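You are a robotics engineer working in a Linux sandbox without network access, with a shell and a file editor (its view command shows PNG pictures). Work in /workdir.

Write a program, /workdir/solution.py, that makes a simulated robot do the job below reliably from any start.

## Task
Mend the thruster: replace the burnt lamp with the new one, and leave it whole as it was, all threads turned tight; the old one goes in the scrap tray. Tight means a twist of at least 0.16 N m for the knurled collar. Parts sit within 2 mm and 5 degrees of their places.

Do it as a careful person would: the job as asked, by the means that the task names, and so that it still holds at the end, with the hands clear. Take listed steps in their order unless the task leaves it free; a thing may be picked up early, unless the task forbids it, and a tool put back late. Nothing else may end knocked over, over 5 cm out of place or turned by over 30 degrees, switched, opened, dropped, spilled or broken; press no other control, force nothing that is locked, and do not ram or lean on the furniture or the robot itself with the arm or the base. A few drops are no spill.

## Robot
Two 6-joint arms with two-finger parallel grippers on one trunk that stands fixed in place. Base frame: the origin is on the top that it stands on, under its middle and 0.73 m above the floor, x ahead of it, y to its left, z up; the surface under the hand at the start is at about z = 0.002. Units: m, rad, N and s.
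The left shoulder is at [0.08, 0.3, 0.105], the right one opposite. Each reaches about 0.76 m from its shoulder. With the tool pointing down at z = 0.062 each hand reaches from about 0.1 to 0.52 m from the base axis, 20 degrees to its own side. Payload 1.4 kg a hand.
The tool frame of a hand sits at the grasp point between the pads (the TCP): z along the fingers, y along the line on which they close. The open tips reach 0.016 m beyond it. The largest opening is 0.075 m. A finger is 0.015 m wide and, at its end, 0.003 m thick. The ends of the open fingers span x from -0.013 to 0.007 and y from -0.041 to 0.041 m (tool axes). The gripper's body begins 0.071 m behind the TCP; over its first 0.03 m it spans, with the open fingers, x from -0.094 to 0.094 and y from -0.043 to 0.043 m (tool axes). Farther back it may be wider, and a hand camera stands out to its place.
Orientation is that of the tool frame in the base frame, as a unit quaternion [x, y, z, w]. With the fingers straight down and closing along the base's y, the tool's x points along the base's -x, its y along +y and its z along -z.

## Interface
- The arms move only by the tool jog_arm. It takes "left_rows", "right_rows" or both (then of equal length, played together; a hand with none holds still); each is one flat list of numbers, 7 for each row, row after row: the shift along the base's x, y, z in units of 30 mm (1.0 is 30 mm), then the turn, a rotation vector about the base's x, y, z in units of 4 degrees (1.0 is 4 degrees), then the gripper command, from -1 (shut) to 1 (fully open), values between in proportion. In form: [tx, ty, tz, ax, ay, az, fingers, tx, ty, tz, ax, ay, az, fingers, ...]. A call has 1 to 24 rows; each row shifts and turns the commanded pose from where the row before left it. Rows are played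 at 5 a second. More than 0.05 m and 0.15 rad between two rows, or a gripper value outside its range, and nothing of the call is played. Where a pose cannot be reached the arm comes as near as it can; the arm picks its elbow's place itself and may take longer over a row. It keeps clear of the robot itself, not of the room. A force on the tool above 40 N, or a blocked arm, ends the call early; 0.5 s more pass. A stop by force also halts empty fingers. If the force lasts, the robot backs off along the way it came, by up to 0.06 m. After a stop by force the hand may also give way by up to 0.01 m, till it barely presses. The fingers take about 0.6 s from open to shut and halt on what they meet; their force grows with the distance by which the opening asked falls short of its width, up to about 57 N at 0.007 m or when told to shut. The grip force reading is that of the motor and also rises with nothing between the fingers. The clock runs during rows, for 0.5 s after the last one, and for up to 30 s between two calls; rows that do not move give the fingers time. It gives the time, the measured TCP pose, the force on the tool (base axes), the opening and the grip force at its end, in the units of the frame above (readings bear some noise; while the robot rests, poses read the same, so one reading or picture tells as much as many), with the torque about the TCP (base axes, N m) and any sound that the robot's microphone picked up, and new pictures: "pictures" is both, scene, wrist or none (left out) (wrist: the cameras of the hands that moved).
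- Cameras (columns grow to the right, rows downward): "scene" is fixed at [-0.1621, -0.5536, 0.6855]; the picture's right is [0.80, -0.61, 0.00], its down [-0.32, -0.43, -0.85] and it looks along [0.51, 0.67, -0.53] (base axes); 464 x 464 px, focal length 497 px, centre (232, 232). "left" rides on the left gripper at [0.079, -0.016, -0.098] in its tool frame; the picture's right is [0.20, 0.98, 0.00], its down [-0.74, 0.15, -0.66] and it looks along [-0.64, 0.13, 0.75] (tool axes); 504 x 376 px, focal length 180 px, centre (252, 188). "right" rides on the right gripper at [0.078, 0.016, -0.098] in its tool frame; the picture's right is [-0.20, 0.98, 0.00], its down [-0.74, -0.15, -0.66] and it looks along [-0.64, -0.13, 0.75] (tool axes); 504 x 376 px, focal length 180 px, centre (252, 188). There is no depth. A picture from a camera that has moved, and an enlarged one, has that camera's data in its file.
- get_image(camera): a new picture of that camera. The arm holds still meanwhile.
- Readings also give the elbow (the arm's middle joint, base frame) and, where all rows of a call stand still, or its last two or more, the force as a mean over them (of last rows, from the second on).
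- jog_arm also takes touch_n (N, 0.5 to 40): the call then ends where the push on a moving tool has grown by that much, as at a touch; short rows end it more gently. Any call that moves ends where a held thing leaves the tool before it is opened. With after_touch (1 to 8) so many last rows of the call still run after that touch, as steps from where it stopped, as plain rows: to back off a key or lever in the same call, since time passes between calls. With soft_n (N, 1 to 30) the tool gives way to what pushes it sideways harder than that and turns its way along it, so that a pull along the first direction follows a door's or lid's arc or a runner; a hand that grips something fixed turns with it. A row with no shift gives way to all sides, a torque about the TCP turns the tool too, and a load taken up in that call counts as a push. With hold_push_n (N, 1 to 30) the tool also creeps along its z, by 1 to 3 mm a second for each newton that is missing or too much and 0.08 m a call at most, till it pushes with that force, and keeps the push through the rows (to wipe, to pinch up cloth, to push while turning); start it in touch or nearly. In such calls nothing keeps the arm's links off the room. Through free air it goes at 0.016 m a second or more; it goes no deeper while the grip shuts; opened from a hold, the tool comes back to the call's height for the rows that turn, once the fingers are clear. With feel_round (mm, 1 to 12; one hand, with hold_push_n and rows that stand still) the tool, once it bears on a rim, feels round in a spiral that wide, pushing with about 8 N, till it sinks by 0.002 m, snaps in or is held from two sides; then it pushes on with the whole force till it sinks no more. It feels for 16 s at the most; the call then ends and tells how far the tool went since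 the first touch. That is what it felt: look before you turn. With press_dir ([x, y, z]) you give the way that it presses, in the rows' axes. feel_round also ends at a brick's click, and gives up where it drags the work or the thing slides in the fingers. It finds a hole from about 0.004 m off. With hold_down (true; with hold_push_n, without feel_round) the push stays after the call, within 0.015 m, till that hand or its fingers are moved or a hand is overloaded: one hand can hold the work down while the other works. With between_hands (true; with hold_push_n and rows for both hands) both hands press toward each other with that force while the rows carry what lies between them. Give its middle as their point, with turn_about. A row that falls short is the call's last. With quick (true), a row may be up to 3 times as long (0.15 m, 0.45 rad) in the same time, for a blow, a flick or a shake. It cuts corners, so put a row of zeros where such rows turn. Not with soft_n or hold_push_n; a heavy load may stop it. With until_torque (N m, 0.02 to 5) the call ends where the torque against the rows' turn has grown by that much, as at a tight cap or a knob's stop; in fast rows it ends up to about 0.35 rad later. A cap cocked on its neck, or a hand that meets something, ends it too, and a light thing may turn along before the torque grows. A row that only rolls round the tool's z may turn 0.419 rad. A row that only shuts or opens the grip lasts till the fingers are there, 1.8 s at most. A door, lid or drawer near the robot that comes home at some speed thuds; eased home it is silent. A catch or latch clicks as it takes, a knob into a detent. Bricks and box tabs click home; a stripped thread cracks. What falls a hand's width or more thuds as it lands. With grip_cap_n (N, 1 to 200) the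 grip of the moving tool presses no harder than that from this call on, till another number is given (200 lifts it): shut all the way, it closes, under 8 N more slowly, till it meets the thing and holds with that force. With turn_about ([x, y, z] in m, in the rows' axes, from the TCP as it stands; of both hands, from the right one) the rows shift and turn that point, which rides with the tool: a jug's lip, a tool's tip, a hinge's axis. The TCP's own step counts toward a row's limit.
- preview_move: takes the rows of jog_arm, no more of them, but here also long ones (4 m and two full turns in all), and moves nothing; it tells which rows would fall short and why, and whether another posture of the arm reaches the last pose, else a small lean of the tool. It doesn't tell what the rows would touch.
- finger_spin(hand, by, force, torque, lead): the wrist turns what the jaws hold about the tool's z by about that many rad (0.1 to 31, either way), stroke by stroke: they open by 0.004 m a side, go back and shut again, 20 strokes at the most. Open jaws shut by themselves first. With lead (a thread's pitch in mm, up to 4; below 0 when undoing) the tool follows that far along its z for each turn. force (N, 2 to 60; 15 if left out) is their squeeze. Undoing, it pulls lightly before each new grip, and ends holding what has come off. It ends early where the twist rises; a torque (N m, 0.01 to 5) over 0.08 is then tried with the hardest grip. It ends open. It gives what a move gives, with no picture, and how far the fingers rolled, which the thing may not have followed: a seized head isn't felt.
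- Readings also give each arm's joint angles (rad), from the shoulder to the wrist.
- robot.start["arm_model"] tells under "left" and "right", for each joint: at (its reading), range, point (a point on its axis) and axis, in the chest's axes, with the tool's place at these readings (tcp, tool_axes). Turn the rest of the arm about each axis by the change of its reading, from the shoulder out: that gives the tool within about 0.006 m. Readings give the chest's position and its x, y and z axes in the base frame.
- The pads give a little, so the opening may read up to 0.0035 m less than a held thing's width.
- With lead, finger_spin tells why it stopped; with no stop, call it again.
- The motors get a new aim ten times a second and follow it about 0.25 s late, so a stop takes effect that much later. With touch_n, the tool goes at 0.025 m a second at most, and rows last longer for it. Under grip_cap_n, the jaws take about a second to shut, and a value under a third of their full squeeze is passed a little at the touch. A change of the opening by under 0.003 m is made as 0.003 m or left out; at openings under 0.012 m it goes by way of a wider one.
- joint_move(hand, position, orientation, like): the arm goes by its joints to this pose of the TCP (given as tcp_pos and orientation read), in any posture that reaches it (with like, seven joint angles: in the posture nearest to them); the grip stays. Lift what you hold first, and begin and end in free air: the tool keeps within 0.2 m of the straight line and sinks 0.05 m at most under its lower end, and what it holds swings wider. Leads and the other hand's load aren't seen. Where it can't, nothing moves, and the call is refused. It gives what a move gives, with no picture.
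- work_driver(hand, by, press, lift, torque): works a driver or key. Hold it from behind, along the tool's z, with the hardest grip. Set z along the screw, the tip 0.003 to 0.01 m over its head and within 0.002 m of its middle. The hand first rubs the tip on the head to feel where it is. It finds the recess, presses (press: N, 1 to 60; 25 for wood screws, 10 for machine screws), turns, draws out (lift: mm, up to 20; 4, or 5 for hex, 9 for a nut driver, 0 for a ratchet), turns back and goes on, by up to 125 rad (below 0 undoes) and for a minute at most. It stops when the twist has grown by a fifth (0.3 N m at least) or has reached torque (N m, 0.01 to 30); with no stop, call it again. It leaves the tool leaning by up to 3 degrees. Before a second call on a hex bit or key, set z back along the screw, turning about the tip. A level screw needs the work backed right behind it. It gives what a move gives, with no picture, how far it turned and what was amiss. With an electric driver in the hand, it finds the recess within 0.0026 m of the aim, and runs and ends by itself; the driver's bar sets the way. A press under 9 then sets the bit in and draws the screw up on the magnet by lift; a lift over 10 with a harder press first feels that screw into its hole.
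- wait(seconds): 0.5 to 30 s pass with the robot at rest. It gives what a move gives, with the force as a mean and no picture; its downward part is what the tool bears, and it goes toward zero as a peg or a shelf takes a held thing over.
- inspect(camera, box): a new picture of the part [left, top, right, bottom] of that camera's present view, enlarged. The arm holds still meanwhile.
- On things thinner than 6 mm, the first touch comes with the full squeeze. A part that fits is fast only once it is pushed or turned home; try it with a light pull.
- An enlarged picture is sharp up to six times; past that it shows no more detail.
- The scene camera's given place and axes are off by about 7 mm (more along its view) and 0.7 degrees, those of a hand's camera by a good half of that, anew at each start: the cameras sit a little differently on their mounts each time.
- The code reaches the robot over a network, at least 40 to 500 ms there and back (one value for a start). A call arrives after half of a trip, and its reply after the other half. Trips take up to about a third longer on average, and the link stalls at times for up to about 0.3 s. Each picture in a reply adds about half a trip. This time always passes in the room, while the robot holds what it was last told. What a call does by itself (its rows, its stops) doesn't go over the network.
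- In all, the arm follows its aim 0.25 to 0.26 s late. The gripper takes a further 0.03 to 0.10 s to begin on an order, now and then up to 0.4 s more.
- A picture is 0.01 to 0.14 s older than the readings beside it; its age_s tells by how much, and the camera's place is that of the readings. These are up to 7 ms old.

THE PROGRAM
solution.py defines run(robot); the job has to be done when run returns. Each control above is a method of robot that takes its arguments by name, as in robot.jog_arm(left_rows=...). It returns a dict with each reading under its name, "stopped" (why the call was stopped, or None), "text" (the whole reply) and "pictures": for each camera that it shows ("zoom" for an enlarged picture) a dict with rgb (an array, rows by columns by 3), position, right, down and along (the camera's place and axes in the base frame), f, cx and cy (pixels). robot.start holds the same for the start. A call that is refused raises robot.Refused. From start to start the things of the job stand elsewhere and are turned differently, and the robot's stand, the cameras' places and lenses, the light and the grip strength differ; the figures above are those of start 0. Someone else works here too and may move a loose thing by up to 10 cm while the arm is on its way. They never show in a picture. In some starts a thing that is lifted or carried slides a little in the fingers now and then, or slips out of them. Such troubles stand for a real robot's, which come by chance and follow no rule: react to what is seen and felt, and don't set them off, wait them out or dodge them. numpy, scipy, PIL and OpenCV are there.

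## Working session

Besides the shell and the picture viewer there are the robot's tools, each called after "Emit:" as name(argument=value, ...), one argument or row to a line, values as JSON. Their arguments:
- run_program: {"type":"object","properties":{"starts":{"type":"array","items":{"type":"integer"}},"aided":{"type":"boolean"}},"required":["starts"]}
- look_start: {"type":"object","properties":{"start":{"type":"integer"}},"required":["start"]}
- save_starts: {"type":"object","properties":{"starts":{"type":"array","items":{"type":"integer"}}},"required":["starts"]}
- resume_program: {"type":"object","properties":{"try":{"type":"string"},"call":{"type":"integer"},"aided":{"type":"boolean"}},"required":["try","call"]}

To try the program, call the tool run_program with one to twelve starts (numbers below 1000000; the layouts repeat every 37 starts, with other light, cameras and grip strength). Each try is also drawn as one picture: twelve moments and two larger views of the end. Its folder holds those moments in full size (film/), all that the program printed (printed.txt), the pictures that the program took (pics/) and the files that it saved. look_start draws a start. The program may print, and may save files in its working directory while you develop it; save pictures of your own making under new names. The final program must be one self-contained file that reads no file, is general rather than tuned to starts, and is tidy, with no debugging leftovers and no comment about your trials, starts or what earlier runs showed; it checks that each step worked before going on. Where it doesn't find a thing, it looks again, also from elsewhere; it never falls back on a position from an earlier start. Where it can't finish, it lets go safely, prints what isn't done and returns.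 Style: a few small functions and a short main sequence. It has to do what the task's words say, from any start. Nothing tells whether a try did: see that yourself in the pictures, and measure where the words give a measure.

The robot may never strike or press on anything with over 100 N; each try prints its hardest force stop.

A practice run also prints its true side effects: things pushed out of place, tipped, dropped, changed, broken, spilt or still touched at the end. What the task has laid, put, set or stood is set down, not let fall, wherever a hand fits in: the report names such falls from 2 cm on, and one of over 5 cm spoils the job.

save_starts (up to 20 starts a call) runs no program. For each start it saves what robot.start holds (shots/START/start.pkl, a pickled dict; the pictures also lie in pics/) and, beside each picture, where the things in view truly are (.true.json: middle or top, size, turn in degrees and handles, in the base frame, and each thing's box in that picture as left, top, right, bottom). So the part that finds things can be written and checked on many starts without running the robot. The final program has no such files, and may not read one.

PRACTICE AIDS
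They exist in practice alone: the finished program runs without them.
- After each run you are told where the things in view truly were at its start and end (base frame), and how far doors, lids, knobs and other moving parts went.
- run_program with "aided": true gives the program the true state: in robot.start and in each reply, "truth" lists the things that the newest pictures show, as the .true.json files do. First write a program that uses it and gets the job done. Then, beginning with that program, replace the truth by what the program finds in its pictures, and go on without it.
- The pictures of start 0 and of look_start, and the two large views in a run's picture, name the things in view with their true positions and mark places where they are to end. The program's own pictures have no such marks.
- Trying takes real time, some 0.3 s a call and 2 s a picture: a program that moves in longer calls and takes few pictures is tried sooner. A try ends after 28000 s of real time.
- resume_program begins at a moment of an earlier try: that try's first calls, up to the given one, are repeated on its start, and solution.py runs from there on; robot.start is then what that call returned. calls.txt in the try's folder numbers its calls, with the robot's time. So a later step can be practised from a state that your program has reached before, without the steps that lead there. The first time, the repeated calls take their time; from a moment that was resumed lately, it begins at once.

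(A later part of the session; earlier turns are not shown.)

Emit:
run_program(
  starts=[245,246,247,248,249,250,251,252,253,254,255,256],
)

```text
start 245: the program ran to its end; ended at 890 s after 662 calls; force stops 0; side effects: none; picture: runs/052_start245/film.png
truly, at the start (base frame, m): thruster body middle [0.354, 0.139, 0.058], turned -42.0 degrees; lamp middle [0.416, 0.033, 0.012], turned -113.0 degrees; thruster dome middle [0.354, 0.139, 0.132], turned -42.0 degrees; knurled collar middle [0.354, 0.139, 0.114], turned -42.0 degrees; scrap top [0.3, 0.283, 0.006], turned -90.0 degrees; landing leg middle [0.441, -0.263, 0.044], turned 180.0 degrees; landing leg middle [0.441, -0.219, 0.044], turned -180.0 degrees; white fuel tank middle [0.34, -0.262, 0.024], turned -90.0 degrees; scrap tray middle [0.3, 0.283, 0.013], turned -90.0 degrees; landing leg middle [0.441, -0.175, 0.044], turned -180.0 degrees; orange fuel tank middle [0.34, -0.202, 0.024], turned -90.0 degrees; moon base middle [0.37, -0.412, 0.037], turned -90.0 degrees; orange fuel tank middle [0.27, -0.262, 0.024], turned -90.0 degrees; landing leg middle [0.441, -0.131, 0.044], turned -180.0 degrees; white fuel tank middle [0.28, -0.137, 0.024], turned -90.0 degrees; leaflet middle [0.642, 0.217, 0.133], turned -88.0 degrees
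truly, at the end (base frame, m): thruster body middle [0.354, 0.141, 0.058], turned -45.0 degrees; thruster dome middle [0.354, 0.141, 0.132], turned -40.0 degrees; knurled collar middle [0.354, 0.141, 0.114], turned 2.0 degrees; burnt lamp middle [0.301, 0.285, 0.016], turned -15.0 degrees; scrap top [0.3, 0.283, 0.006], turned -90.0 degrees; landing leg middle [0.441, -0.263, 0.044], turned 180.0 degrees; landing leg middle [0.441, -0.219, 0.044], turned -180.0 degrees; white fuel tank middle [0.34, -0.262, 0.024], turned -90.0 degrees; landing leg middle [0.441, -0.175, 0.044], turned -180.0 degrees; orange fuel tank middle [0.34, -0.202, 0.024], turned -90.0 degrees; moon base middle [0.37, -0.412, 0.037], turned -90.0 degrees; orange fuel tank middle [0.27, -0.262, 0.024], turned -90.0 degrees; landing leg middle [0.441, -0.131, 0.044], turned -180.0 degrees; white fuel tank middle [0.28, -0.137, 0.024], turned -90.0 degrees; scrap tray middle [0.3, 0.283, 0.013], turned -90.0 degrees; leaflet middle [0.644, -0.442, 0.133], turned -90.0 degrees

start 246: the program ran to its end; ended at 816 s after 711 calls; force stops 0; side effects: none; picture: runs/052_start246/film.png
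truly, at the start (base frame, m): thruster body middle [0.314, 0.198, 0.058], turned -105.0 degrees; lamp middle [0.404, 0.184, 0.012], turned 155.0 degrees; thruster dome middle [0.314, 0.198, 0.132], turned -105.0 degrees; knurled collar middle [0.314, 0.198, 0.114], turned -105.0 degrees; scrap top [0.3, 0.383, 0.006], turned -90.0 degrees; moon base middle [0.37, -0.312, 0.037], turned -90.0 degrees; landing leg middle [0.441, -0.163, 0.044], turned 180.0 degrees; scrap tray middle [0.3, 0.383, 0.013], turned -90.0 degrees; white fuel tank middle [0.34, -0.162, 0.024], turned -90.0 degrees; landing leg middle [0.441, -0.119, 0.044], turned -180.0 degrees; orange fuel tank middle [0.27, -0.162, 0.024], turned -90.0 degrees; orange fuel tank middle [0.34, -0.102, 0.024], turned -90.0 degrees; landing leg middle [0.441, -0.075, 0.044], turned -180.0 degrees; leaflet middle [0.639, 0.298, 0.133], turned -90.0 degrees; engine bell middle [0.27, -0.467, 0.017], turned -90.0 degrees; leaflet middle [0.644, -0.342, 0.133], turned -90.0 degrees
truly, at the end (base frame, m): thruster body middle [0.312, 0.202, 0.058], turned -112.0 degrees; thruster dome middle [0.312, 0.202, 0.132], turned -57.0 degrees; knurled collar middle [0.312, 0.202, 0.114], turned -71.0 degrees; burnt lamp middle [0.302, 0.384, 0.016], turned -64.0 degrees; scrap top [0.3, 0.383, 0.006], turned -90.0 degrees; moon base middle [0.37, -0.312, 0.037], turned -90.0 degrees; landing leg middle [0.441, -0.163, 0.044], turned 180.0 degrees; white fuel tank middle [0.34, -0.162, 0.024], turned -90.0 degrees; landing leg middle [0.441, -0.119, 0.044], turned -180.0 degrees; orange fuel tank middle [0.27, -0.162, 0.024], turned -90.0 degrees; orange fuel tank middle [0.34, -0.102, 0.024], turned -90.0 degrees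; landing leg middle [0.441, -0.075, 0.044], turned -180.0 degrees; engine bell middle [0.27, -0.467, 0.017], turned -90.0 degrees; leaflet middle [0.644, -0.342, 0.133], turned -90.0 degrees; scrap tray middle [0.3, 0.383, 0.013], turned -90.0 degrees; landing leg middle [0.441, -0.031, 0.044], turned -180.0 degrees
Once more for the dome: it has moved.

start 247: the program ran to its end; ended at 785 s after 703 calls; force stops 0; side effects: none; picture: runs/052_start247/film.png
truly, at the start (base frame, m): thruster body middle [0.413, 0.129, 0.058], turned -46.0 degrees; lamp middle [0.338, -0.042, 0.012], turned 147.0 degrees; thruster dome middle [0.413, 0.129, 0.132], turned -46.0 degrees; knurled collar middle [0.413, 0.129, 0.114], turned -46.0 degrees; scrap top [0.3, 0.283, 0.006], turned -90.0 degrees; landing leg middle [0.441, -0.263, 0.044], turned 180.0 degrees; landing leg middle [0.441, -0.219, 0.044], turned -180.0 degrees; white fuel tank middle [0.34, -0.262, 0.024], turned -90.0 degrees; scrap tray middle [0.3, 0.283, 0.013], turned -90.0 degrees; landing leg middle [0.441, -0.175, 0.044], turned -180.0 degrees; orange fuel tank middle [0.34, -0.202, 0.024], turned -90.0 degrees; moon base middle [0.37, -0.412, 0.037], turned -90.0 degrees; landing leg middle [0.441, -0.131, 0.044], turned -180.0 degrees; white fuel tank middle [0.28, -0.137, 0.024], turned -90.0 degrees; leaflet middle [0.643, 0.189, 0.133], turned -91.0 degrees; leaflet middle [0.644, -0.442, 0.133], turned -90.0 degrees
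truly, at the end (base frame, m): thruster body middle [0.413, 0.128, 0.058], turned -46.0 degrees; thruster dome middle [0.413, 0.128, 0.132], turned -51.0 degrees; knurled collar middle [0.413, 0.128, 0.114], turned 6.0 degrees; burnt lamp middle [0.303, 0.285, 0.016], turned -23.0 degrees; scrap top [0.3, 0.283, 0.006], turned -90.0 degrees; landing leg middle [0.441, -0.263, 0.044], turned 180.0 degrees; landing leg middle [0.441, -0.219, 0.044], turned -180.0 degrees; white fuel tank middle [0.34, -0.262, 0.024], turned -90.0 degrees; landing leg middle [0.441, -0.175, 0.044], turned -180.0 degrees; orange fuel tank middle [0.34, -0.202, 0.024], turned -90.0 degrees; moon base middle [0.37, -0.412, 0.037], turned -90.0 degrees; landing leg middle [0.441, -0.131, 0.044], turned -180.0 degrees; white fuel tank middle [0.28, -0.137, 0.024], turned -90.0 degrees; leaflet middle [0.643, 0.189, 0.133], turned -91.0 degrees; scrap tray middle [0.3, 0.283, 0.013], turned -90.0 degrees; leaflet middle [0.644, -0.442, 0.133], turned -90.0 degrees

start 248: the program ran to its end; ended at 874 s after 694 calls; force stops 0; side effects: none; picture: runs/052_start248/film.png
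truly, at the start (base frame, m): thruster body middle [0.385, 0.1, 0.058], turned -20.0 degrees; lamp middle [0.254, 0.066, 0.012], turned 139.0 degrees; thruster dome middle [0.385, 0.1, 0.132], turned -20.0 degrees; knurled collar middle [0.385, 0.1, 0.114], turned -20.0 degrees; scrap top [0.3, 0.283, 0.006], turned -90.0 degrees; landing leg middle [0.441, -0.263, 0.044], turned 180.0 degrees; landing leg middle [0.441, -0.219, 0.044], turned -180.0 degrees; white fuel tank middle [0.34, -0.262, 0.024], turned -90.0 degrees; scrap tray middle [0.3, 0.283, 0.013], turned -90.0 degrees; landing leg middle [0.441, -0.175, 0.044], turned -180.0 degrees; orange fuel tank middle [0.34, -0.202, 0.024], turned -90.0 degrees; moon base middle [0.37, -0.412, 0.037], turned -90.0 degrees; orange fuel tank middle [0.27, -0.262, 0.024], turned -90.0 degrees; landing leg middle [0.441, -0.131, 0.044], turned -180.0 degrees; white fuel tank middle [0.28, -0.137, 0.024], turned -90.0 degrees; leaflet middle [0.639, 0.177, 0.133], turned -89.0 degrees
truly, at the end (base frame, m): thruster body middle [0.385, 0.101, 0.058], turned -21.0 degrees; thruster dome middle [0.385, 0.1, 0.132], turned -23.0 degrees; knurled collar middle [0.385, 0.101, 0.114], turned 26.0 degrees; burnt lamp middle [0.302, 0.284, 0.016], turned 10.0 degrees; scrap top [0.3, 0.283, 0.006], turned -90.0 degrees; landing leg middle [0.441, -0.263, 0.044], turned 180.0 degrees; landing leg middle [0.441, -0.219, 0.044], turned -180.0 degrees; white fuel tank middle [0.34, -0.262, 0.024], turned -90.0 degrees; landing leg middle [0.441, -0.175, 0.044], turned -180.0 degrees; orange fuel tank middle [0.34, -0.202, 0.024], turned -90.0 degrees; moon base middle [0.37, -0.412, 0.037], turned -90.0 degrees;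 orange fuel tank middle [0.27, -0.262, 0.024], turned -90.0 degrees; landing leg middle [0.441, -0.131, 0.044], turned -180.0 degrees; white fuel tank middle [0.28, -0.137, 0.024], turned -90.0 degrees; leaflet middle [0.644, -0.442, 0.133], turned -90.0 degrees; scrap tray middle [0.3, 0.283, 0.013], turned -90.0 degrees

start 249: the program ran to its end; ended at 780 s after 691 calls; force stops 0; side effects: none; picture: runs/052_start249/film.png
truly, at the start (base frame, m): thruster body middle [0.37, 0.119, 0.058], turned -89.0 degrees; lamp middle [0.479, 0.06, 0.012], turned 161.0 degrees; thruster dome middle [0.37, 0.119, 0.132], turned -89.0 degrees; knurled collar middle [0.37, 0.119, 0.114], turned -89.0 degrees; scrap top [0.3, 0.283, 0.006], turned -90.0 degrees; landing leg middle [0.441, -0.263, 0.044], turned 180.0 degrees; landing leg middle [0.441, -0.219, 0.044], turned -180.0 degrees; white fuel tank middle [0.34, -0.262, 0.024], turned -90.0 degrees; scrap tray middle [0.3, 0.283, 0.013], turned -90.0 degrees; landing leg middle [0.441, -0.175, 0.044], turned -180.0 degrees; orange fuel tank middle [0.34, -0.202, 0.024], turned -90.0 degrees; moon base middle [0.37, -0.412, 0.037], turned -90.0 degrees; orange fuel tank middle [0.27, -0.262, 0.024], turned -90.0 degrees; landing leg middle [0.441, -0.131, 0.044], turned -180.0 degrees; white fuel tank middle [0.28, -0.137, 0.024], turned -90.0 degrees; leaflet middle [0.646, 0.211, 0.133], turned -90.0 degrees
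truly, at the end (base frame, m): thruster body middle [0.37, 0.12, 0.058], turned -91.0 degrees; thruster dome middle [0.37, 0.12, 0.132], turned -90.0 degrees; knurled collar middle [0.37, 0.12, 0.114], turned 75.0 degrees; burnt lamp middle [0.301, 0.284, 0.016], turned -62.0 degrees; scrap top [0.3, 0.283, 0.006], turned -90.0 degrees; landing leg middle [0.441, -0.263, 0.044], turned 180.0 degrees; landing leg middle [0.441, -0.219, 0.044], turned -180.0 degrees; white fuel tank middle [0.34, -0.262, 0.024], turned -90.0 degrees; landing leg middle [0.441, -0.175, 0.044], turned -180.0 degrees; orange fuel tank middle [0.34, -0.202, 0.024], turned -90.0 degrees; moon base middle [0.37, -0.412, 0.037], turned -90.0 degrees; orange fuel tank middle [0.27, -0.262, 0.024], turned -90.0 degrees; landing leg middle [0.441, -0.131, 0.044], turned -180.0 degrees; white fuel tank middle [0.28, -0.137, 0.024], turned -90.0 degrees; scrap tray middle [0.3, 0.283, 0.013], turned -90.0 degrees; leaflet middle [0.644, -0.442, 0.133], turned -90.0 degrees
Once more for the collar: it slipped out of the fingers.

start 250: the program ran to its end; ended at 821 s after 727 calls; force stops 0; side effects: none; picture: runs/052_start250/film.png
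truly, at the start (base frame, m): thruster body middle [0.358, 0.058, 0.058], turned -44.0 degrees; lamp middle [0.246, 0.048, 0.012], turned 119.0 degrees; thruster dome middle [0.358, 0.058, 0.132], turned -44.0 degrees; knurled collar middle [0.358, 0.058, 0.114], turned -44.0 degrees; scrap top [0.3, 0.283, 0.006], turned -90.0 degrees; landing leg middle [0.441, -0.263, 0.044], turned 180.0 degrees; landing leg middle [0.441, -0.219, 0.044], turned -180.0 degrees; white fuel tank middle [0.34, -0.262, 0.024], turned -90.0 degrees; scrap tray middle [0.3, 0.283, 0.013], turned -90.0 degrees; orange fuel tank middle [0.34, -0.202, 0.024], turned -90.0 degrees; landing leg middle [0.441, -0.175, 0.044], turned -180.0 degrees; moon base middle [0.37, -0.412, 0.037], turned -90.0 degrees; landing leg middle [0.441, -0.131, 0.044], turned -180.0 degrees; white fuel tank middle [0.28, -0.137, 0.024], turned -90.0 degrees; leaflet middle [0.644, 0.177, 0.133], turned -90.0 degrees; leaflet middle [0.644, -0.442, 0.133], turned -90.0 degrees
truly, at the end (base frame, m): thruster body middle [0.358, 0.058, 0.058], turned -45.0 degrees; thruster dome middle [0.357, 0.058, 0.132], turned -51.0 degrees; knurled collar middle [0.358, 0.058, 0.114], turned 14.0 degrees; burnt lamp middle [0.304, 0.286, 0.016], turned -11.0 degrees; scrap top [0.3, 0.283, 0.006], turned -90.0 degrees; landing leg middle [0.441, -0.263, 0.044], turned 180.0 degrees; landing leg middle [0.441, -0.219, 0.044], turned -180.0 degrees; white fuel tank middle [0.34, -0.262, 0.024], turned -90.0 degrees; orange fuel tank middle [0.34, -0.202, 0.024], turned -90.0 degrees; landing leg middle [0.441, -0.175, 0.044], turned -180.0 degrees; moon base middle [0.37, -0.412, 0.037], turned -90.0 degrees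; landing leg middle [0.441, -0.131, 0.044], turned -180.0 degrees; white fuel tank middle [0.28, -0.137, 0.024], turned -90.0 degrees; leaflet middle [0.644, -0.442, 0.133], turned -90.0 degrees; scrap tray middle [0.3, 0.283, 0.013], turned -90.0 degrees; leaflet middle [0.644, 0.177, 0.133], turned -90.0 degrees

start 251: the program ran to its end; ended at 858 s after 667 calls; force stops 0; side effects: none; picture: runs/052_start251/film.png
truly, at the start (base frame, m): thruster body middle [0.27, 0.096, 0.058], turned -63.0 degrees; lamp middle [0.364, 0.197, 0.012], turned 102.0 degrees; thruster dome middle [0.27, 0.096, 0.132], turned -63.0 degrees; knurled collar middle [0.27, 0.096, 0.114], turned -63.0 degrees; scrap top [0.25, 0.283, 0.006], turned -90.0 degrees; landing leg middle [0.391, -0.263, 0.044], turned 180.0 degrees; landing leg middle [0.391, -0.219, 0.044], turned -180.0 degrees; landing leg middle [0.391, -0.175, 0.044], turned -180.0 degrees; white fuel tank middle [0.29, -0.262, 0.024], turned -90.0 degrees; moon base middle [0.32, -0.412, 0.037], turned -90.0 degrees; landing leg middle [0.391, -0.131, 0.044], turned -180.0 degrees; scrap tray middle [0.25, 0.283, 0.013], turned -90.0 degrees; leaflet middle [0.593, 0.182, 0.133], turned -92.0 degrees; leaflet middle [0.594, -0.442, 0.133], turned -90.0 degrees; white fuel tank middle [0.23, -0.137, 0.024], turned -90.0 degrees
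truly, at the end (base frame, m): thruster body middle [0.27, 0.097, 0.058], turned -66.0 degrees; thruster dome middle [0.27, 0.097, 0.132], turned -51.0 degrees; knurled collar middle [0.27, 0.097, 0.114], turned -26.0 degrees; burnt lamp middle [0.253, 0.283, 0.016], turned 18.0 degrees; scrap top [0.25, 0.283, 0.006], turned -90.0 degrees; landing leg middle [0.391, -0.263, 0.044], turned 180.0 degrees; landing leg middle [0.391, -0.219, 0.044], turned -180.0 degrees; landing leg middle [0.391, -0.175, 0.044], turned -180.0 degrees; white fuel tank middle [0.29, -0.262, 0.024], turned -90.0 degrees; moon base middle [0.32, -0.412, 0.037], turned -90.0 degrees; landing leg middle [0.391, -0.131, 0.044], turned -180.0 degrees; leaflet middle [0.594, -0.442, 0.133], turned -90.0 degrees; white fuel tank middle [0.23, -0.137, 0.024], turned -90.0 degrees; scrap tray middle [0.25, 0.283, 0.013], turned -90.0 degrees; leaflet middle [0.593, 0.182, 0.133], turned -92.0 degrees

start 252: the program ran to its end; ended at 928 s after 750 calls; force stops 0; side effects: none; picture: runs/052_start252/film.png
truly, at the start (base frame, m): thruster body middle [0.339, 0.162, 0.058], turned -45.0 degrees; lamp middle [0.149, 0.247, 0.012], turned -7.0 degrees; thruster dome middle [0.339, 0.162, 0.132], turned -45.0 degrees; knurled collar middle [0.339, 0.162, 0.114], turned -45.0 degrees; scrap top [0.199, 0.12, 0.006], turned -3.0 degrees; landing leg middle [0.341, -0.213, 0.044], turned 180.0 degrees; landing leg middle [0.341, -0.169, 0.044], turned -180.0 degrees; leaflet middle [0.549, 0.23, 0.133], turned -90.0 degrees; leaflet middle [0.544, -0.392, 0.133], turned -90.0 degrees; moon base middle [0.27, -0.362, 0.037], turned -90.0 degrees; landing leg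 middle [0.341, -0.125, 0.044], turned -180.0 degrees; landing leg middle [0.341, -0.081, 0.044], turned -180.0 degrees; orange fuel tank middle [0.24, -0.152, 0.024], turned -90.0 degrees; scrap tray middle [0.199, 0.12, 0.013], turned -3.0 degrees; white fuel tank middle [0.18, -0.087, 0.024], turned -90.0 degrees
truly, at the end (base frame, m): thruster body middle [0.336, 0.162, 0.058], turned -44.0 degrees; thruster dome middle [0.336, 0.162, 0.132], turned -44.0 degrees; knurled collar middle [0.336, 0.162, 0.114], turned 10.0 degrees; burnt lamp middle [0.203, 0.118, 0.016], turned -65.0 degrees; scrap top [0.199, 0.12, 0.006], turned -3.0 degrees; landing leg middle [0.341, -0.213, 0.044], turned 180.0 degrees; landing leg middle [0.341, -0.169, 0.044], turned -180.0 degrees; leaflet middle [0.544, -0.392, 0.133], turned -90.0 degrees; moon base middle [0.27, -0.362, 0.037], turned -90.0 degrees; landing leg middle [0.341, -0.125, 0.044], turned -180.0 degrees; landing leg middle [0.341, -0.081, 0.044], turned -180.0 degrees; orange fuel tank middle [0.24, -0.152, 0.024], turned -90.0 degrees; scrap tray middle [0.199, 0.12, 0.013], turned -3.0 degrees; leaflet middle [0.549, 0.23, 0.133], turned -90.0 degrees; white fuel tank middle [0.18, -0.087, 0.024], turned -90.0 degrees
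Once more for the new lamp: it lay awkwardly.

start 253: the program ran to its end; ended at 841 s after 673 calls; force stops 0; side effects: none; picture: runs/052_start253/film.png
truly, at the start (base frame, m): thruster body middle [0.359, 0.117, 0.058], turned -35.0 degrees; lamp middle [0.387, 0.223, 0.012], turned 164.0 degrees; thruster dome middle [0.359, 0.117, 0.132], turned -35.0 degrees; knurled collar middle [0.359, 0.117, 0.114], turned -35.0 degrees; scrap top [0.3, 0.283, 0.006], turned -90.0 degrees; landing leg middle [0.441, -0.263, 0.044], turned 180.0 degrees; landing leg middle [0.441, -0.219, 0.044], turned -180.0 degrees; white fuel tank middle [0.34, -0.262, 0.024], turned -90.0 degrees; scrap tray middle [0.3, 0.283, 0.013], turned -90.0 degrees; landing leg middle [0.441, -0.175, 0.044], turned -180.0 degrees; orange fuel tank middle [0.34, -0.202, 0.024], turned -90.0 degrees; moon base middle [0.37, -0.412, 0.037], turned -90.0 degrees; orange fuel tank middle [0.27, -0.262, 0.024], turned -90.0 degrees; landing leg middle [0.441, -0.131, 0.044], turned -180.0 degrees; white fuel tank middle [0.28, -0.137, 0.024], turned -90.0 degrees; leaflet middle [0.643, 0.213, 0.133], turned -92.0 degrees
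truly, at the end (base frame, m): thruster body middle [0.358, 0.125, 0.058], turned -43.0 degrees; thruster dome middle [0.358, 0.125, 0.132], turned -31.0 degrees; knurled collar middle [0.358, 0.125, 0.114], turned -7.0 degrees; burnt lamp middle [0.301, 0.285, 0.016], turned -3.0 degrees; scrap top [0.3, 0.283, 0.006], turned -90.0 degrees; landing leg middle [0.441, -0.263, 0.044], turned 180.0 degrees; landing leg middle [0.441, -0.219, 0.044], turned -180.0 degrees; white fuel tank middle [0.34, -0.262, 0.024], turned -90.0 degrees; landing leg middle [0.441, -0.175, 0.044], turned -180.0 degrees; orange fuel tank middle [0.34, -0.202, 0.024], turned -90.0 degrees; moon base middle [0.37, -0.412, 0.037], turned -90.0 degrees; orange fuel tank middle [0.27, -0.262, 0.024], turned -90.0 degrees; landing leg middle [0.441, -0.131, 0.044], turned -180.0 degrees; white fuel tank middle [0.28, -0.137, 0.024], turned -90.0 degrees; scrap tray middle [0.3, 0.283, 0.013], turned -90.0 degrees; leaflet middle [0.644, -0.442, 0.133], turned -90.0 degrees

start 254: the program ran to its end; ended at 929 s after 671 calls; force stops 0; side effects: none; picture: runs/052_start254/film.png
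truly, at the start (base frame, m): thruster body middle [0.277, 0.109, 0.058], turned -47.0 degrees; lamp middle [0.442, 0.235, 0.012], turned 176.0 degrees; thruster dome middle [0.277, 0.109, 0.132], turned -47.0 degrees; knurled collar middle [0.277, 0.109, 0.114], turned -47.0 degrees; scrap top [0.25, 0.283, 0.006], turned -90.0 degrees; landing leg middle [0.391, -0.263, 0.044], turned 180.0 degrees; landing leg middle [0.391, -0.219, 0.044], turned -180.0 degrees; landing leg middle [0.391, -0.175, 0.044], turned -180.0 degrees; white fuel tank middle [0.29, -0.262, 0.024], turned -90.0 degrees; orange fuel tank middle [0.29, -0.202, 0.024], turned -90.0 degrees; moon base middle [0.32, -0.412, 0.037], turned -90.0 degrees; landing leg middle [0.391, -0.131, 0.044], turned -180.0 degrees; scrap tray middle [0.25, 0.283, 0.013], turned -90.0 degrees; orange fuel tank middle [0.22, -0.262, 0.024], turned -90.0 degrees; leaflet middle [0.594, 0.177, 0.133], turned -92.0 degrees; leaflet middle [0.594, -0.442, 0.133], turned -90.0 degrees
truly, at the end (base frame, m): thruster body middle [0.27, 0.107, 0.058], turned -40.0 degrees; thruster dome middle [0.27, 0.107, 0.132], turned -32.0 degrees; knurled collar middle [0.27, 0.107, 0.114], turned 13.0 degrees; burnt lamp middle [0.253, 0.286, 0.016], turned 41.0 degrees; scrap top [0.25, 0.283, 0.006], turned -90.0 degrees; landing leg middle [0.391, -0.263, 0.044], turned 180.0 degrees; landing leg middle [0.391, -0.219, 0.044], turned -180.0 degrees; landing leg middle [0.391, -0.175, 0.044], turned -180.0 degrees; white fuel tank middle [0.29, -0.262, 0.024], turned -90.0 degrees; orange fuel tank middle [0.29, -0.202, 0.024], turned -90.0 degrees; moon base middle [0.32, -0.412, 0.037], turned -90.0 degrees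; landing leg middle [0.391, -0.131, 0.044], turned -180.0 degrees; orange fuel tank middle [0.22, -0.262, 0.024], turned -90.0 degrees; leaflet middle [0.594, -0.442, 0.133], turned -90.0 degrees; white fuel tank middle [0.23, -0.137, 0.024], turned -90.0 degrees; scrap tray middle [0.25, 0.283, 0.013], turned -90.0 degrees

start 255: the program ran to its end; ended at 1044 s after 281 calls; force stops 0; side effects: none; picture: runs/052_start255/film.png
truly, at the start (base frame, m): thruster body middle [0.281, 0.149, 0.058], turned -70.0 degrees; lamp middle [0.142, 0.103, 0.012], turned -100.0 degrees; thruster dome middle [0.281, 0.149, 0.132], turned -70.0 degrees; knurled collar middle [0.281, 0.149, 0.114], turned -70.0 degrees; scrap top [0.2, 0.383, 0.006], turned -90.0 degrees; leaflet middle [0.544, 0.283, 0.133], turned -90.0 degrees; leaflet middle [0.544, -0.342, 0.133], turned -90.0 degrees; landing leg middle [0.341, -0.163, 0.044], turned 180.0 degrees; moon base middle [0.27, -0.312, 0.037], turned -90.0 degrees; landing leg middle [0.341, -0.119, 0.044], turned -180.0 degrees; white fuel tank middle [0.24, -0.162, 0.024], turned -90.0 degrees; landing leg middle [0.341, -0.075, 0.044], turned -180.0 degrees; scrap tray middle [0.2, 0.383, 0.013], turned -90.0 degrees; orange fuel tank middle [0.24, -0.102, 0.024], turned -90.0 degrees; landing leg middle [0.341, -0.031, 0.044], turned -180.0 degrees; orange fuel tank middle [0.17, -0.162, 0.024], turned -90.0 degrees
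truly, at the end (base frame, m): thruster body middle [0.281, 0.149, 0.058], turned -70.0 degrees; lamp middle [0.142, 0.103, 0.012], turned -100.0 degrees; thruster dome middle [0.28, 0.148, 0.132], turned -84.0 degrees; knurled collar middle [0.29, 0.216, 0.02], turned 6.0 degrees; scrap top [0.2, 0.383, 0.006], turned -90.0 degrees; leaflet middle [0.544, -0.342, 0.133], turned -90.0 degrees; landing leg middle [0.341, -0.163, 0.044], turned 180.0 degrees; moon base middle [0.27, -0.312, 0.037], turned -90.0 degrees; landing leg middle [0.341, -0.119, 0.044], turned -180.0 degrees; white fuel tank middle [0.24, -0.162, 0.024], turned -90.0 degrees; landing leg middle [0.341, -0.075, 0.044], turned -180.0 degrees; scrap tray middle [0.2, 0.383, 0.013], turned -90.0 degrees; orange fuel tank middle [0.24, -0.102, 0.024], turned -90.0 degrees; landing leg middle [0.341, -0.031, 0.044], turned -180.0 degrees; orange fuel tank middle [0.17, -0.162, 0.024], turned -90.0 degrees; engine bell middle [0.17, -0.467, 0.017], turned -90.0 degrees
Once more for the collar: it slipped out of the fingers.
Can't take the collar off: the collar is nowhere to be seen.
Not done: take the collar off; take the dome off; take the cage off; put the burnt lamp in the scrap tray; put the new lamp in; put the cage back; put the dome back; screw the collar tight

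start 256: the program ran to its end; ended at 849 s after 652 calls; force stops 0; side effects: none; picture: runs/052_start256/film.png
truly, at the start (base frame, m): thruster body middle [0.33, 0.188, 0.058], turned -88.0 degrees; lamp middle [0.235, 0.212, 0.012], turned 162.0 degrees; thruster dome middle [0.33, 0.188, 0.132], turned -88.0 degrees; knurled collar middle [0.33, 0.188, 0.114], turned -88.0 degrees; scrap top [0.25, 0.333, 0.006], turned -90.0 degrees; landing leg middle [0.391, -0.213, 0.044], turned 180.0 degrees; landing leg middle [0.391, -0.169, 0.044], turned -180.0 degrees; moon base middle [0.32, -0.362, 0.037], turned -90.0 degrees; landing leg middle [0.391, -0.125, 0.044], turned -180.0 degrees; scrap tray middle [0.25, 0.333, 0.013], turned -90.0 degrees; leaflet middle [0.596, 0.248, 0.133], turned -91.0 degrees; orange fuel tank middle [0.29, -0.152, 0.024], turned -90.0 degrees; leaflet middle [0.594, -0.392, 0.133], turned -90.0 degrees; landing leg middle [0.391, -0.081, 0.044], turned -180.0 degrees; white fuel tank middle [0.23, -0.087, 0.024], turned -90.0 degrees
truly, at the end (base frame, m): thruster body middle [0.329, 0.189, 0.058], turned -89.0 degrees; thruster dome middle [0.329, 0.19, 0.132], turned -86.0 degrees; knurled collar middle [0.329, 0.189, 0.114], turned -55.0 degrees; burnt lamp middle [0.256, 0.333, 0.016], turned -99.0 degrees; scrap top [0.25, 0.333, 0.006], turned -90.0 degrees; landing leg middle [0.391, -0.213, 0.044], turned 180.0 degrees; landing leg middle [0.391, -0.169, 0.044], turned -180.0 degrees; moon base middle [0.32, -0.362, 0.037], turned -90.0 degrees; landing leg middle [0.391, -0.125, 0.044], turned -180.0 degrees; orange fuel tank middle [0.29, -0.152, 0.024], turned -90.0 degrees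; leaflet middle [0.594, -0.392, 0.133], turned -90.0 degrees; landing leg middle [0.391, -0.081, 0.044], turned -180.0 degrees; scrap tray middle [0.25, 0.333, 0.013], turned -90.0 degrees; white fuel tank middle [0.23, -0.087, 0.024], turned -90.0 degrees; leaflet middle [0.596, 0.248, 0.133], turned -91.0 degrees
```

```bash
cd /workdir; md5sum solution.py dev/prog.py; ls runs | tail -14; ls runs/052_start255; cat runs/052_start255/printed.txt; tail -5 runs/052_start255/calls.txt; ls runs/052_start255/pics | wc -l
```

```text
68789a53208aa03340c1f5f5d4847201  solution.py
68789a53208aa03340c1f5f5d4847201  dev/prog.py
051_start243
051_start244
052_start245
052_start246
052_start247
052_start248
052_start249
052_start250
052_start251
052_start252
052_start253
052_start254
052_start255
052_start256
calls.txt
film
film.png
pics
printed.txt
solution.py
Once more for the collar: it slipped out of the fingers.
Can't take the collar off: the collar is nowhere to be seen.
Not done: take the collar off; take the dome off; take the cage off; put the burnt lamp in the scrap tray; put the new lamp in; put the cage back; put the dome back; screw the collar tight
277 1012.3 s inspect
278 1022.0 s inspect
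279 1041.3 s jog_arm
280 1043.0 s jog_arm
281 1044.1 s jog_arm
280
```

View /workdir/runs/052_start255/film.png

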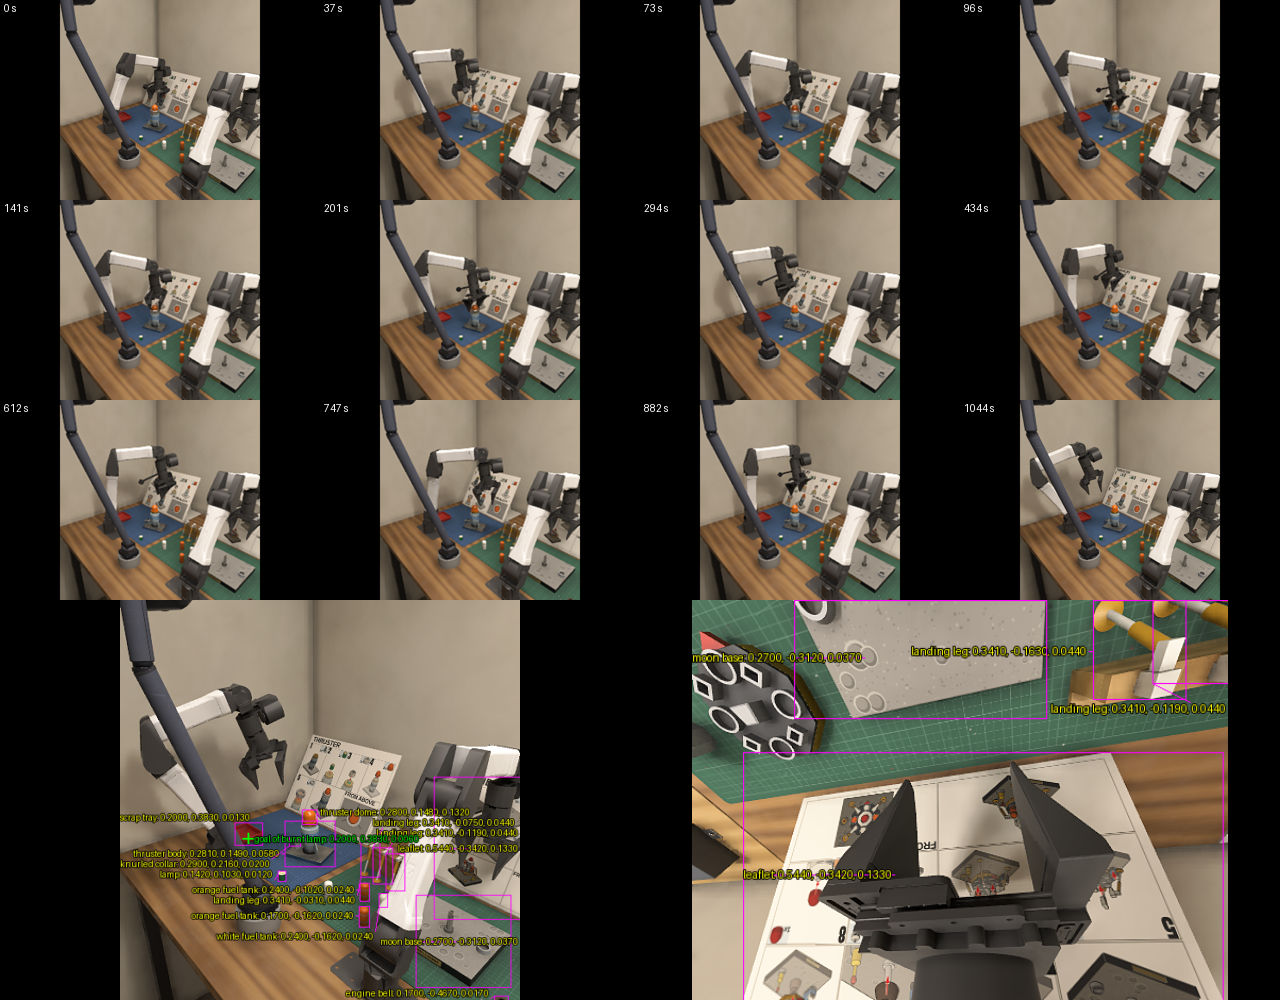

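```bash
cd /workdir; cat runs/052_start255/calls.txt | awk '{printf "%s %s %s | ", $1,$2,$4} END{print ""}' | fold -w 220 | head -40; ls runs/052_start255/pics | grep png | tr '\n' ' '; cat dev/mont.py
```

```text
1 1.9 jog_arm | 2 4.1 jog_arm | 3 5.2 jog_arm | 4 5.5 get_image | 5 6.5 inspect | 6 7.7 inspect | 7 12.8 inspect | 8 15.0 jog_arm | 9 16.1 jog_arm | 10 16.4 get_image | 11 17.4 inspect | 12 18.1 inspect | 13 20.4 jog_arm
 | 14 21.6 jog_arm | 15 21.9 get_image | 16 22.6 inspect | 17 25.6 jog_arm | 18 26.7 jog_arm | 19 27.0 get_image | 20 27.6 inspect | 21 30.3 jog_arm | 22 31.5 jog_arm | 23 31.7 get_image | 24 32.4 inspect | 25 35.3 jog_a
rm | 26 36.7 jog_arm | 27 37.0 get_image | 28 37.6 inspect | 29 40.2 jog_arm | 30 41.4 jog_arm | 31 41.6 get_image | 32 42.4 inspect | 33 46.4 jog_arm | 34 47.6 jog_arm | 35 47.8 get_image | 36 48.5 inspect | 37 49.1 get
_image | 38 51.7 jog_arm | 39 53.1 jog_arm | 40 54.6 jog_arm | 41 54.9 get_image | 42 55.6 inspect | 43 57.8 jog_arm | 44 58.0 get_image | 45 58.8 inspect | 46 60.9 jog_arm | 47 61.1 get_image | 48 61.8 inspect | 49 63.3
 jog_arm | 50 66.6 jog_arm | 51 71.0 jog_arm | 52 72.8 jog_arm | 53 77.2 jog_arm | 54 77.4 get_image | 55 78.1 inspect | 56 79.7 jog_arm | 57 80.7 jog_arm | 58 81.6 jog_arm | 59 84.2 jog_arm | 60 89.4 jog_arm | 61 91.1 j
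og_arm | 62 95.5 jog_arm | 63 95.8 get_image | 64 96.5 inspect | 65 98.1 jog_arm | 66 99.0 jog_arm | 67 101.7 jog_arm | 68 106.9 jog_arm | 69 108.9 jog_arm | 70 113.3 jog_arm | 71 113.5 get_image | 72 114.3 inspect | 73 
116.0 jog_arm | 74 116.9 jog_arm | 75 119.8 jog_arm | 76 124.3 jog_arm | 77 126.0 jog_arm | 78 130.4 jog_arm | 79 130.6 get_image | 80 131.3 inspect | 81 133.0 jog_arm | 82 134.0 jog_arm | 83 136.5 jog_arm | 84 141.0 jog
_arm | 85 142.7 jog_arm | 86 147.1 jog_arm | 87 147.3 get_image | 88 148.0 inspect | 89 149.7 jog_arm | 90 150.6 jog_arm | 91 151.6 jog_arm | 92 152.5 jog_arm | 93 153.4 jog_arm | 94 155.9 jog_arm | 95 160.3 jog_arm | 96
 162.0 jog_arm | 97 166.4 jog_arm | 98 166.6 get_image | 99 167.3 inspect | 100 169.0 jog_arm | 101 170.0 jog_arm | 102 170.9 jog_arm | 103 173.5 jog_arm | 104 177.9 jog_arm | 105 179.6 jog_arm | 106 184.0 jog_arm | 107 
184.3 get_image | 108 184.9 inspect | 109 186.3 jog_arm | 110 187.3 jog_arm | 111 188.3 jog_arm | 112 190.8 jog_arm | 113 195.3 jog_arm | 114 197.1 jog_arm | 115 201.5 jog_arm | 116 201.7 get_image | 117 202.3 inspect | 
118 204.0 jog_arm | 119 204.9 jog_arm | 120 207.3 jog_arm | 121 211.7 jog_arm | 122 213.5 jog_arm | 123 217.9 jog_arm | 124 218.1 get_image | 125 218.7 inspect | 126 220.1 jog_arm | 127 221.0 jog_arm | 128 223.6 jog_arm 
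| 129 228.0 jog_arm | 130 228.9 jog_arm | 131 229.9 jog_arm | 132 230.9 jog_arm | 133 231.9 jog_arm | 134 234.4 jog_arm | 135 235.4 jog_arm | 136 236.3 jog_arm | 137 237.3 jog_arm | 138 238.2 jog_arm | 139 239.2 jog_arm 
| 140 240.1 jog_arm | 141 241.1 jog_arm | 142 241.4 inspect | 143 243.7 jog_arm | 144 245.9 jog_arm | 145 247.6 jog_arm | 146 249.0 jog_arm | 147 250.1 jog_arm | 148 250.4 get_image | 149 251.1 inspect | 150 260.5 inspec
t | 151 269.5 inspect | 152 278.0 inspect | 153 294.1 jog_arm | 154 295.2 jog_arm | 155 295.5 get_image | 156 296.4 inspect | 157 304.2 inspect | 158 312.3 inspect | 159 321.4 inspect | 160 338.3 jog_arm | 161 339.4 jog_
arm | 162 339.7 get_image | 163 340.4 inspect | 164 350.2 inspect | 165 359.3 inspect | 166 367.8 inspect | 167 383.2 jog_arm | 168 384.4 jog_arm | 169 384.7 get_image | 170 385.3 inspect | 171 394.0 inspect | 172 402.2 
inspect | 173 409.6 inspect | 174 425.3 jog_arm | 175 425.6 get_image | 176 426.2 inspect | 177 434.2 inspect | 178 441.9 inspect | 179 450.0 inspect | 180 450.9 preview_move | 181 453.2 jog_arm | 182 454.4 jog_arm | 183
 456.2 jog_arm | 184 456.4 get_image | 185 457.1 inspect | 186 468.8 jog_arm | 187 469.9 jog_arm | 188 471.9 jog_arm | 189 473.1 jog_arm | 190 473.3 get_image | 191 474.0 inspect | 192 483.0 inspect | 193 492.7 inspect |
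 194 501.2 inspect | 195 518.7 jog_arm | 196 519.9 jog_arm | 197 520.1 get_image | 198 520.9 inspect | 199 530.2 inspect | 200 538.8 inspect | 201 548.6 inspect | 202 566.4 jog_arm | 203 567.5 jog_arm | 204 567.8 get_ima
ge | 205 568.6 inspect | 206 578.0 inspect | 207 587.1 inspect | 208 595.3 inspect | 209 612.2 jog_arm | 210 613.3 jog_arm | 211 613.5 get_image | 212 614.2 inspect | 213 622.8 inspect | 214 632.4 inspect | 215 641.8 ins
pect | 216 660.2 jog_arm | 217 661.5 jog_arm | 218 661.7 get_image | 219 662.5 inspect | 220 670.5 inspect | 221 678.5 inspect | 222 685.8 inspect | 223 689.2 jog_arm | 224 690.6 jog_arm | 225 690.9 get_image | 226 691.7
 inspect | 227 701.3 inspect | 228 708.8 inspect | 229 717.0 inspect | 230 734.7 jog_arm | 231 735.9 jog_arm | 232 736.1 get_image | 233 737.0 inspect | 234 747.0 inspect | 235 757.9 inspect | 236 765.4 inspect | 237 781
.1 jog_arm | 238 782.5 jog_arm | 239 782.7 get_image | 240 783.5 inspect | 241 790.8 inspect | 242 798.5 inspect | 243 805.6 inspect | 244 820.3 jog_arm | 245 821.4 jog_arm | 246 821.7 get_image | 247 822.4 inspect | 248
 829.2 inspect | 249 836.4 inspect | 250 843.4 inspect | 251 856.1 jog_arm | 252 857.2 jog_arm | 253 857.5 get_image | 254 858.2 inspect | 255 866.5 inspect | 256 874.3 inspect | 257 881.8 inspect | 258 899.2 jog_arm | 2
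59 900.3 jog_arm | 260 900.6 get_image | 261 901.3 inspect | 262 910.7 inspect | 263 919.0 inspect | 264 928.1 inspect | 265 944.3 jog_arm | 266 945.5 jog_arm | 267 945.7 get_image | 268 946.4 inspect | 269 954.2 inspect
 | 270 962.5 inspect | 271 972.0 inspect | 272 989.5 jog_arm | 273 990.8 jog_arm | 274 991.1 get_image | 275 991.8 inspect | 276 1002.9 inspect | 277 1012.3 inspect | 278 1022.0 inspect | 279 1041.3 jog_arm | 280 1043.0 
jog_arm | 281 1044.1 jog_arm | 
000_left.png 000_right.png 000_scene.png 005_left.png 006_zoom.png 007_zoom.png 008_zoom.png 012_left.png 013_zoom.png 014_zoom.png 018_left.png 019_zoom.png 023_left.png 024_zoom.png 028_left.png 029_zoom.png 033_left.png 034_zoom.png 037_left.png 038_zoom.png 043_left.png 044_zoom.png 045_left.png 050_left.png 051_zoom.png 053_left.png 054_zoom.png 057_left.png 058_zoom.png 066_left.png 067_zoom.png 079_left.png 080_zoom.png 089_left.png 090_zoom.png 099_left.png 100_zoom.png 109_left.png 110_zoom.png 122_left.png 123_zoom.png 133_left.png 134_zoom.png 144_left.png 145_zoom.png 153_left.png 154_zoom.png 173_zoom.png 179_left.png 180_zoom.png 181_zoom.png 183_zoom.png 184_zoom.png 189_left.png 190_zoom.png 191_zoom.png 192_zoom.png 194_zoom.png 198_left.png 199_zoom.png 200_zoom.png 201_zoom.png 203_zoom.png 207_left.png 208_zoom.png 209_zoom.png 210_zoom.png 211_zoom.png 214_left.png 215_zoom.png 216_zoom.png 218_zoom.png 219_zoom.png 224_left.png 225_zoom.png 231_left.png 232_zoom.png 233_zoom.png 235_zoom.png 236_zoom.png 240_left.png 241_zoom.png 242_zoom.png 243_zoom.png 244_zoom.png 248_left.png 249_zoom.png 250_zoom.png 252_zoom.png 253_zoom.png 257_left.png 258_zoom.png 259_zoom.png 260_zoom.png 261_zoom.png 265_left.png 266_zoom.png 267_zoom.png 268_zoom.png 269_zoom.png 272_left.png 273_zoom.png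 274_zoom.png 276_zoom.png 277_zoom.png 280_left.png 281_zoom.png 282_zoom.png 284_zoom.png 285_zoom.png 288_left.png 289_zoom.png 290_zoom.png 292_zoom.png 293_zoom.png 296_left.png 297_zoom.png 298_zoom.png 299_zoom.png 301_zoom.png 304_left.png 305_zoom.png 306_zoom.png 307_zoom.png 308_zoom.png 312_left.png 313_zoom.png 314_zoom.png 315_zoom.png 316_zoom.png 320_left.png 321_zoom.png 322_zoom.png 323_zoom.png 324_zoom.png 327_left.png 328_zoom.png 329_zoom.png 331_zoom.png 332_zoom.png import pickle, numpy as np, sys
from PIL import Image, ImageDraw
def mont(ims,cols,out,labels=None,scale=1):
    ims=[Image.fromarray(i) if isinstance(i,np.ndarray) else i for i in ims]
    if scale!=1: ims=[i.resize((int(i.width*scale),int(i.height*scale)),Image.LANCZOS) for i in ims]
    w=max(i.width for i in ims);h=max(i.height for i in ims)
    rows=(len(ims)+cols-1)//cols
    M=Image.new('RGB',(w*cols,h*rows))
    for k,i in enumerate(ims):
        M.paste(i,((k%cols)*w,(k//cols)*h))
        if labels: ImageDraw.Draw(M).text(((k%cols)*w+3,(k//cols)*h+3),str(labels[k]),fill=(255,255,0))
    M.save(out)
if __name__=='__main__':
    for a,name in((range(0,12),'a'),(range(12,24),'b'),(range(24,36),'c')):
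        mont([pickle.load(open(f'shots/{i}/start.pkl','rb'))['pictures']['scene']['rgb'] for i in a],4,f'dev/scene_{name}.png',list(a))
```

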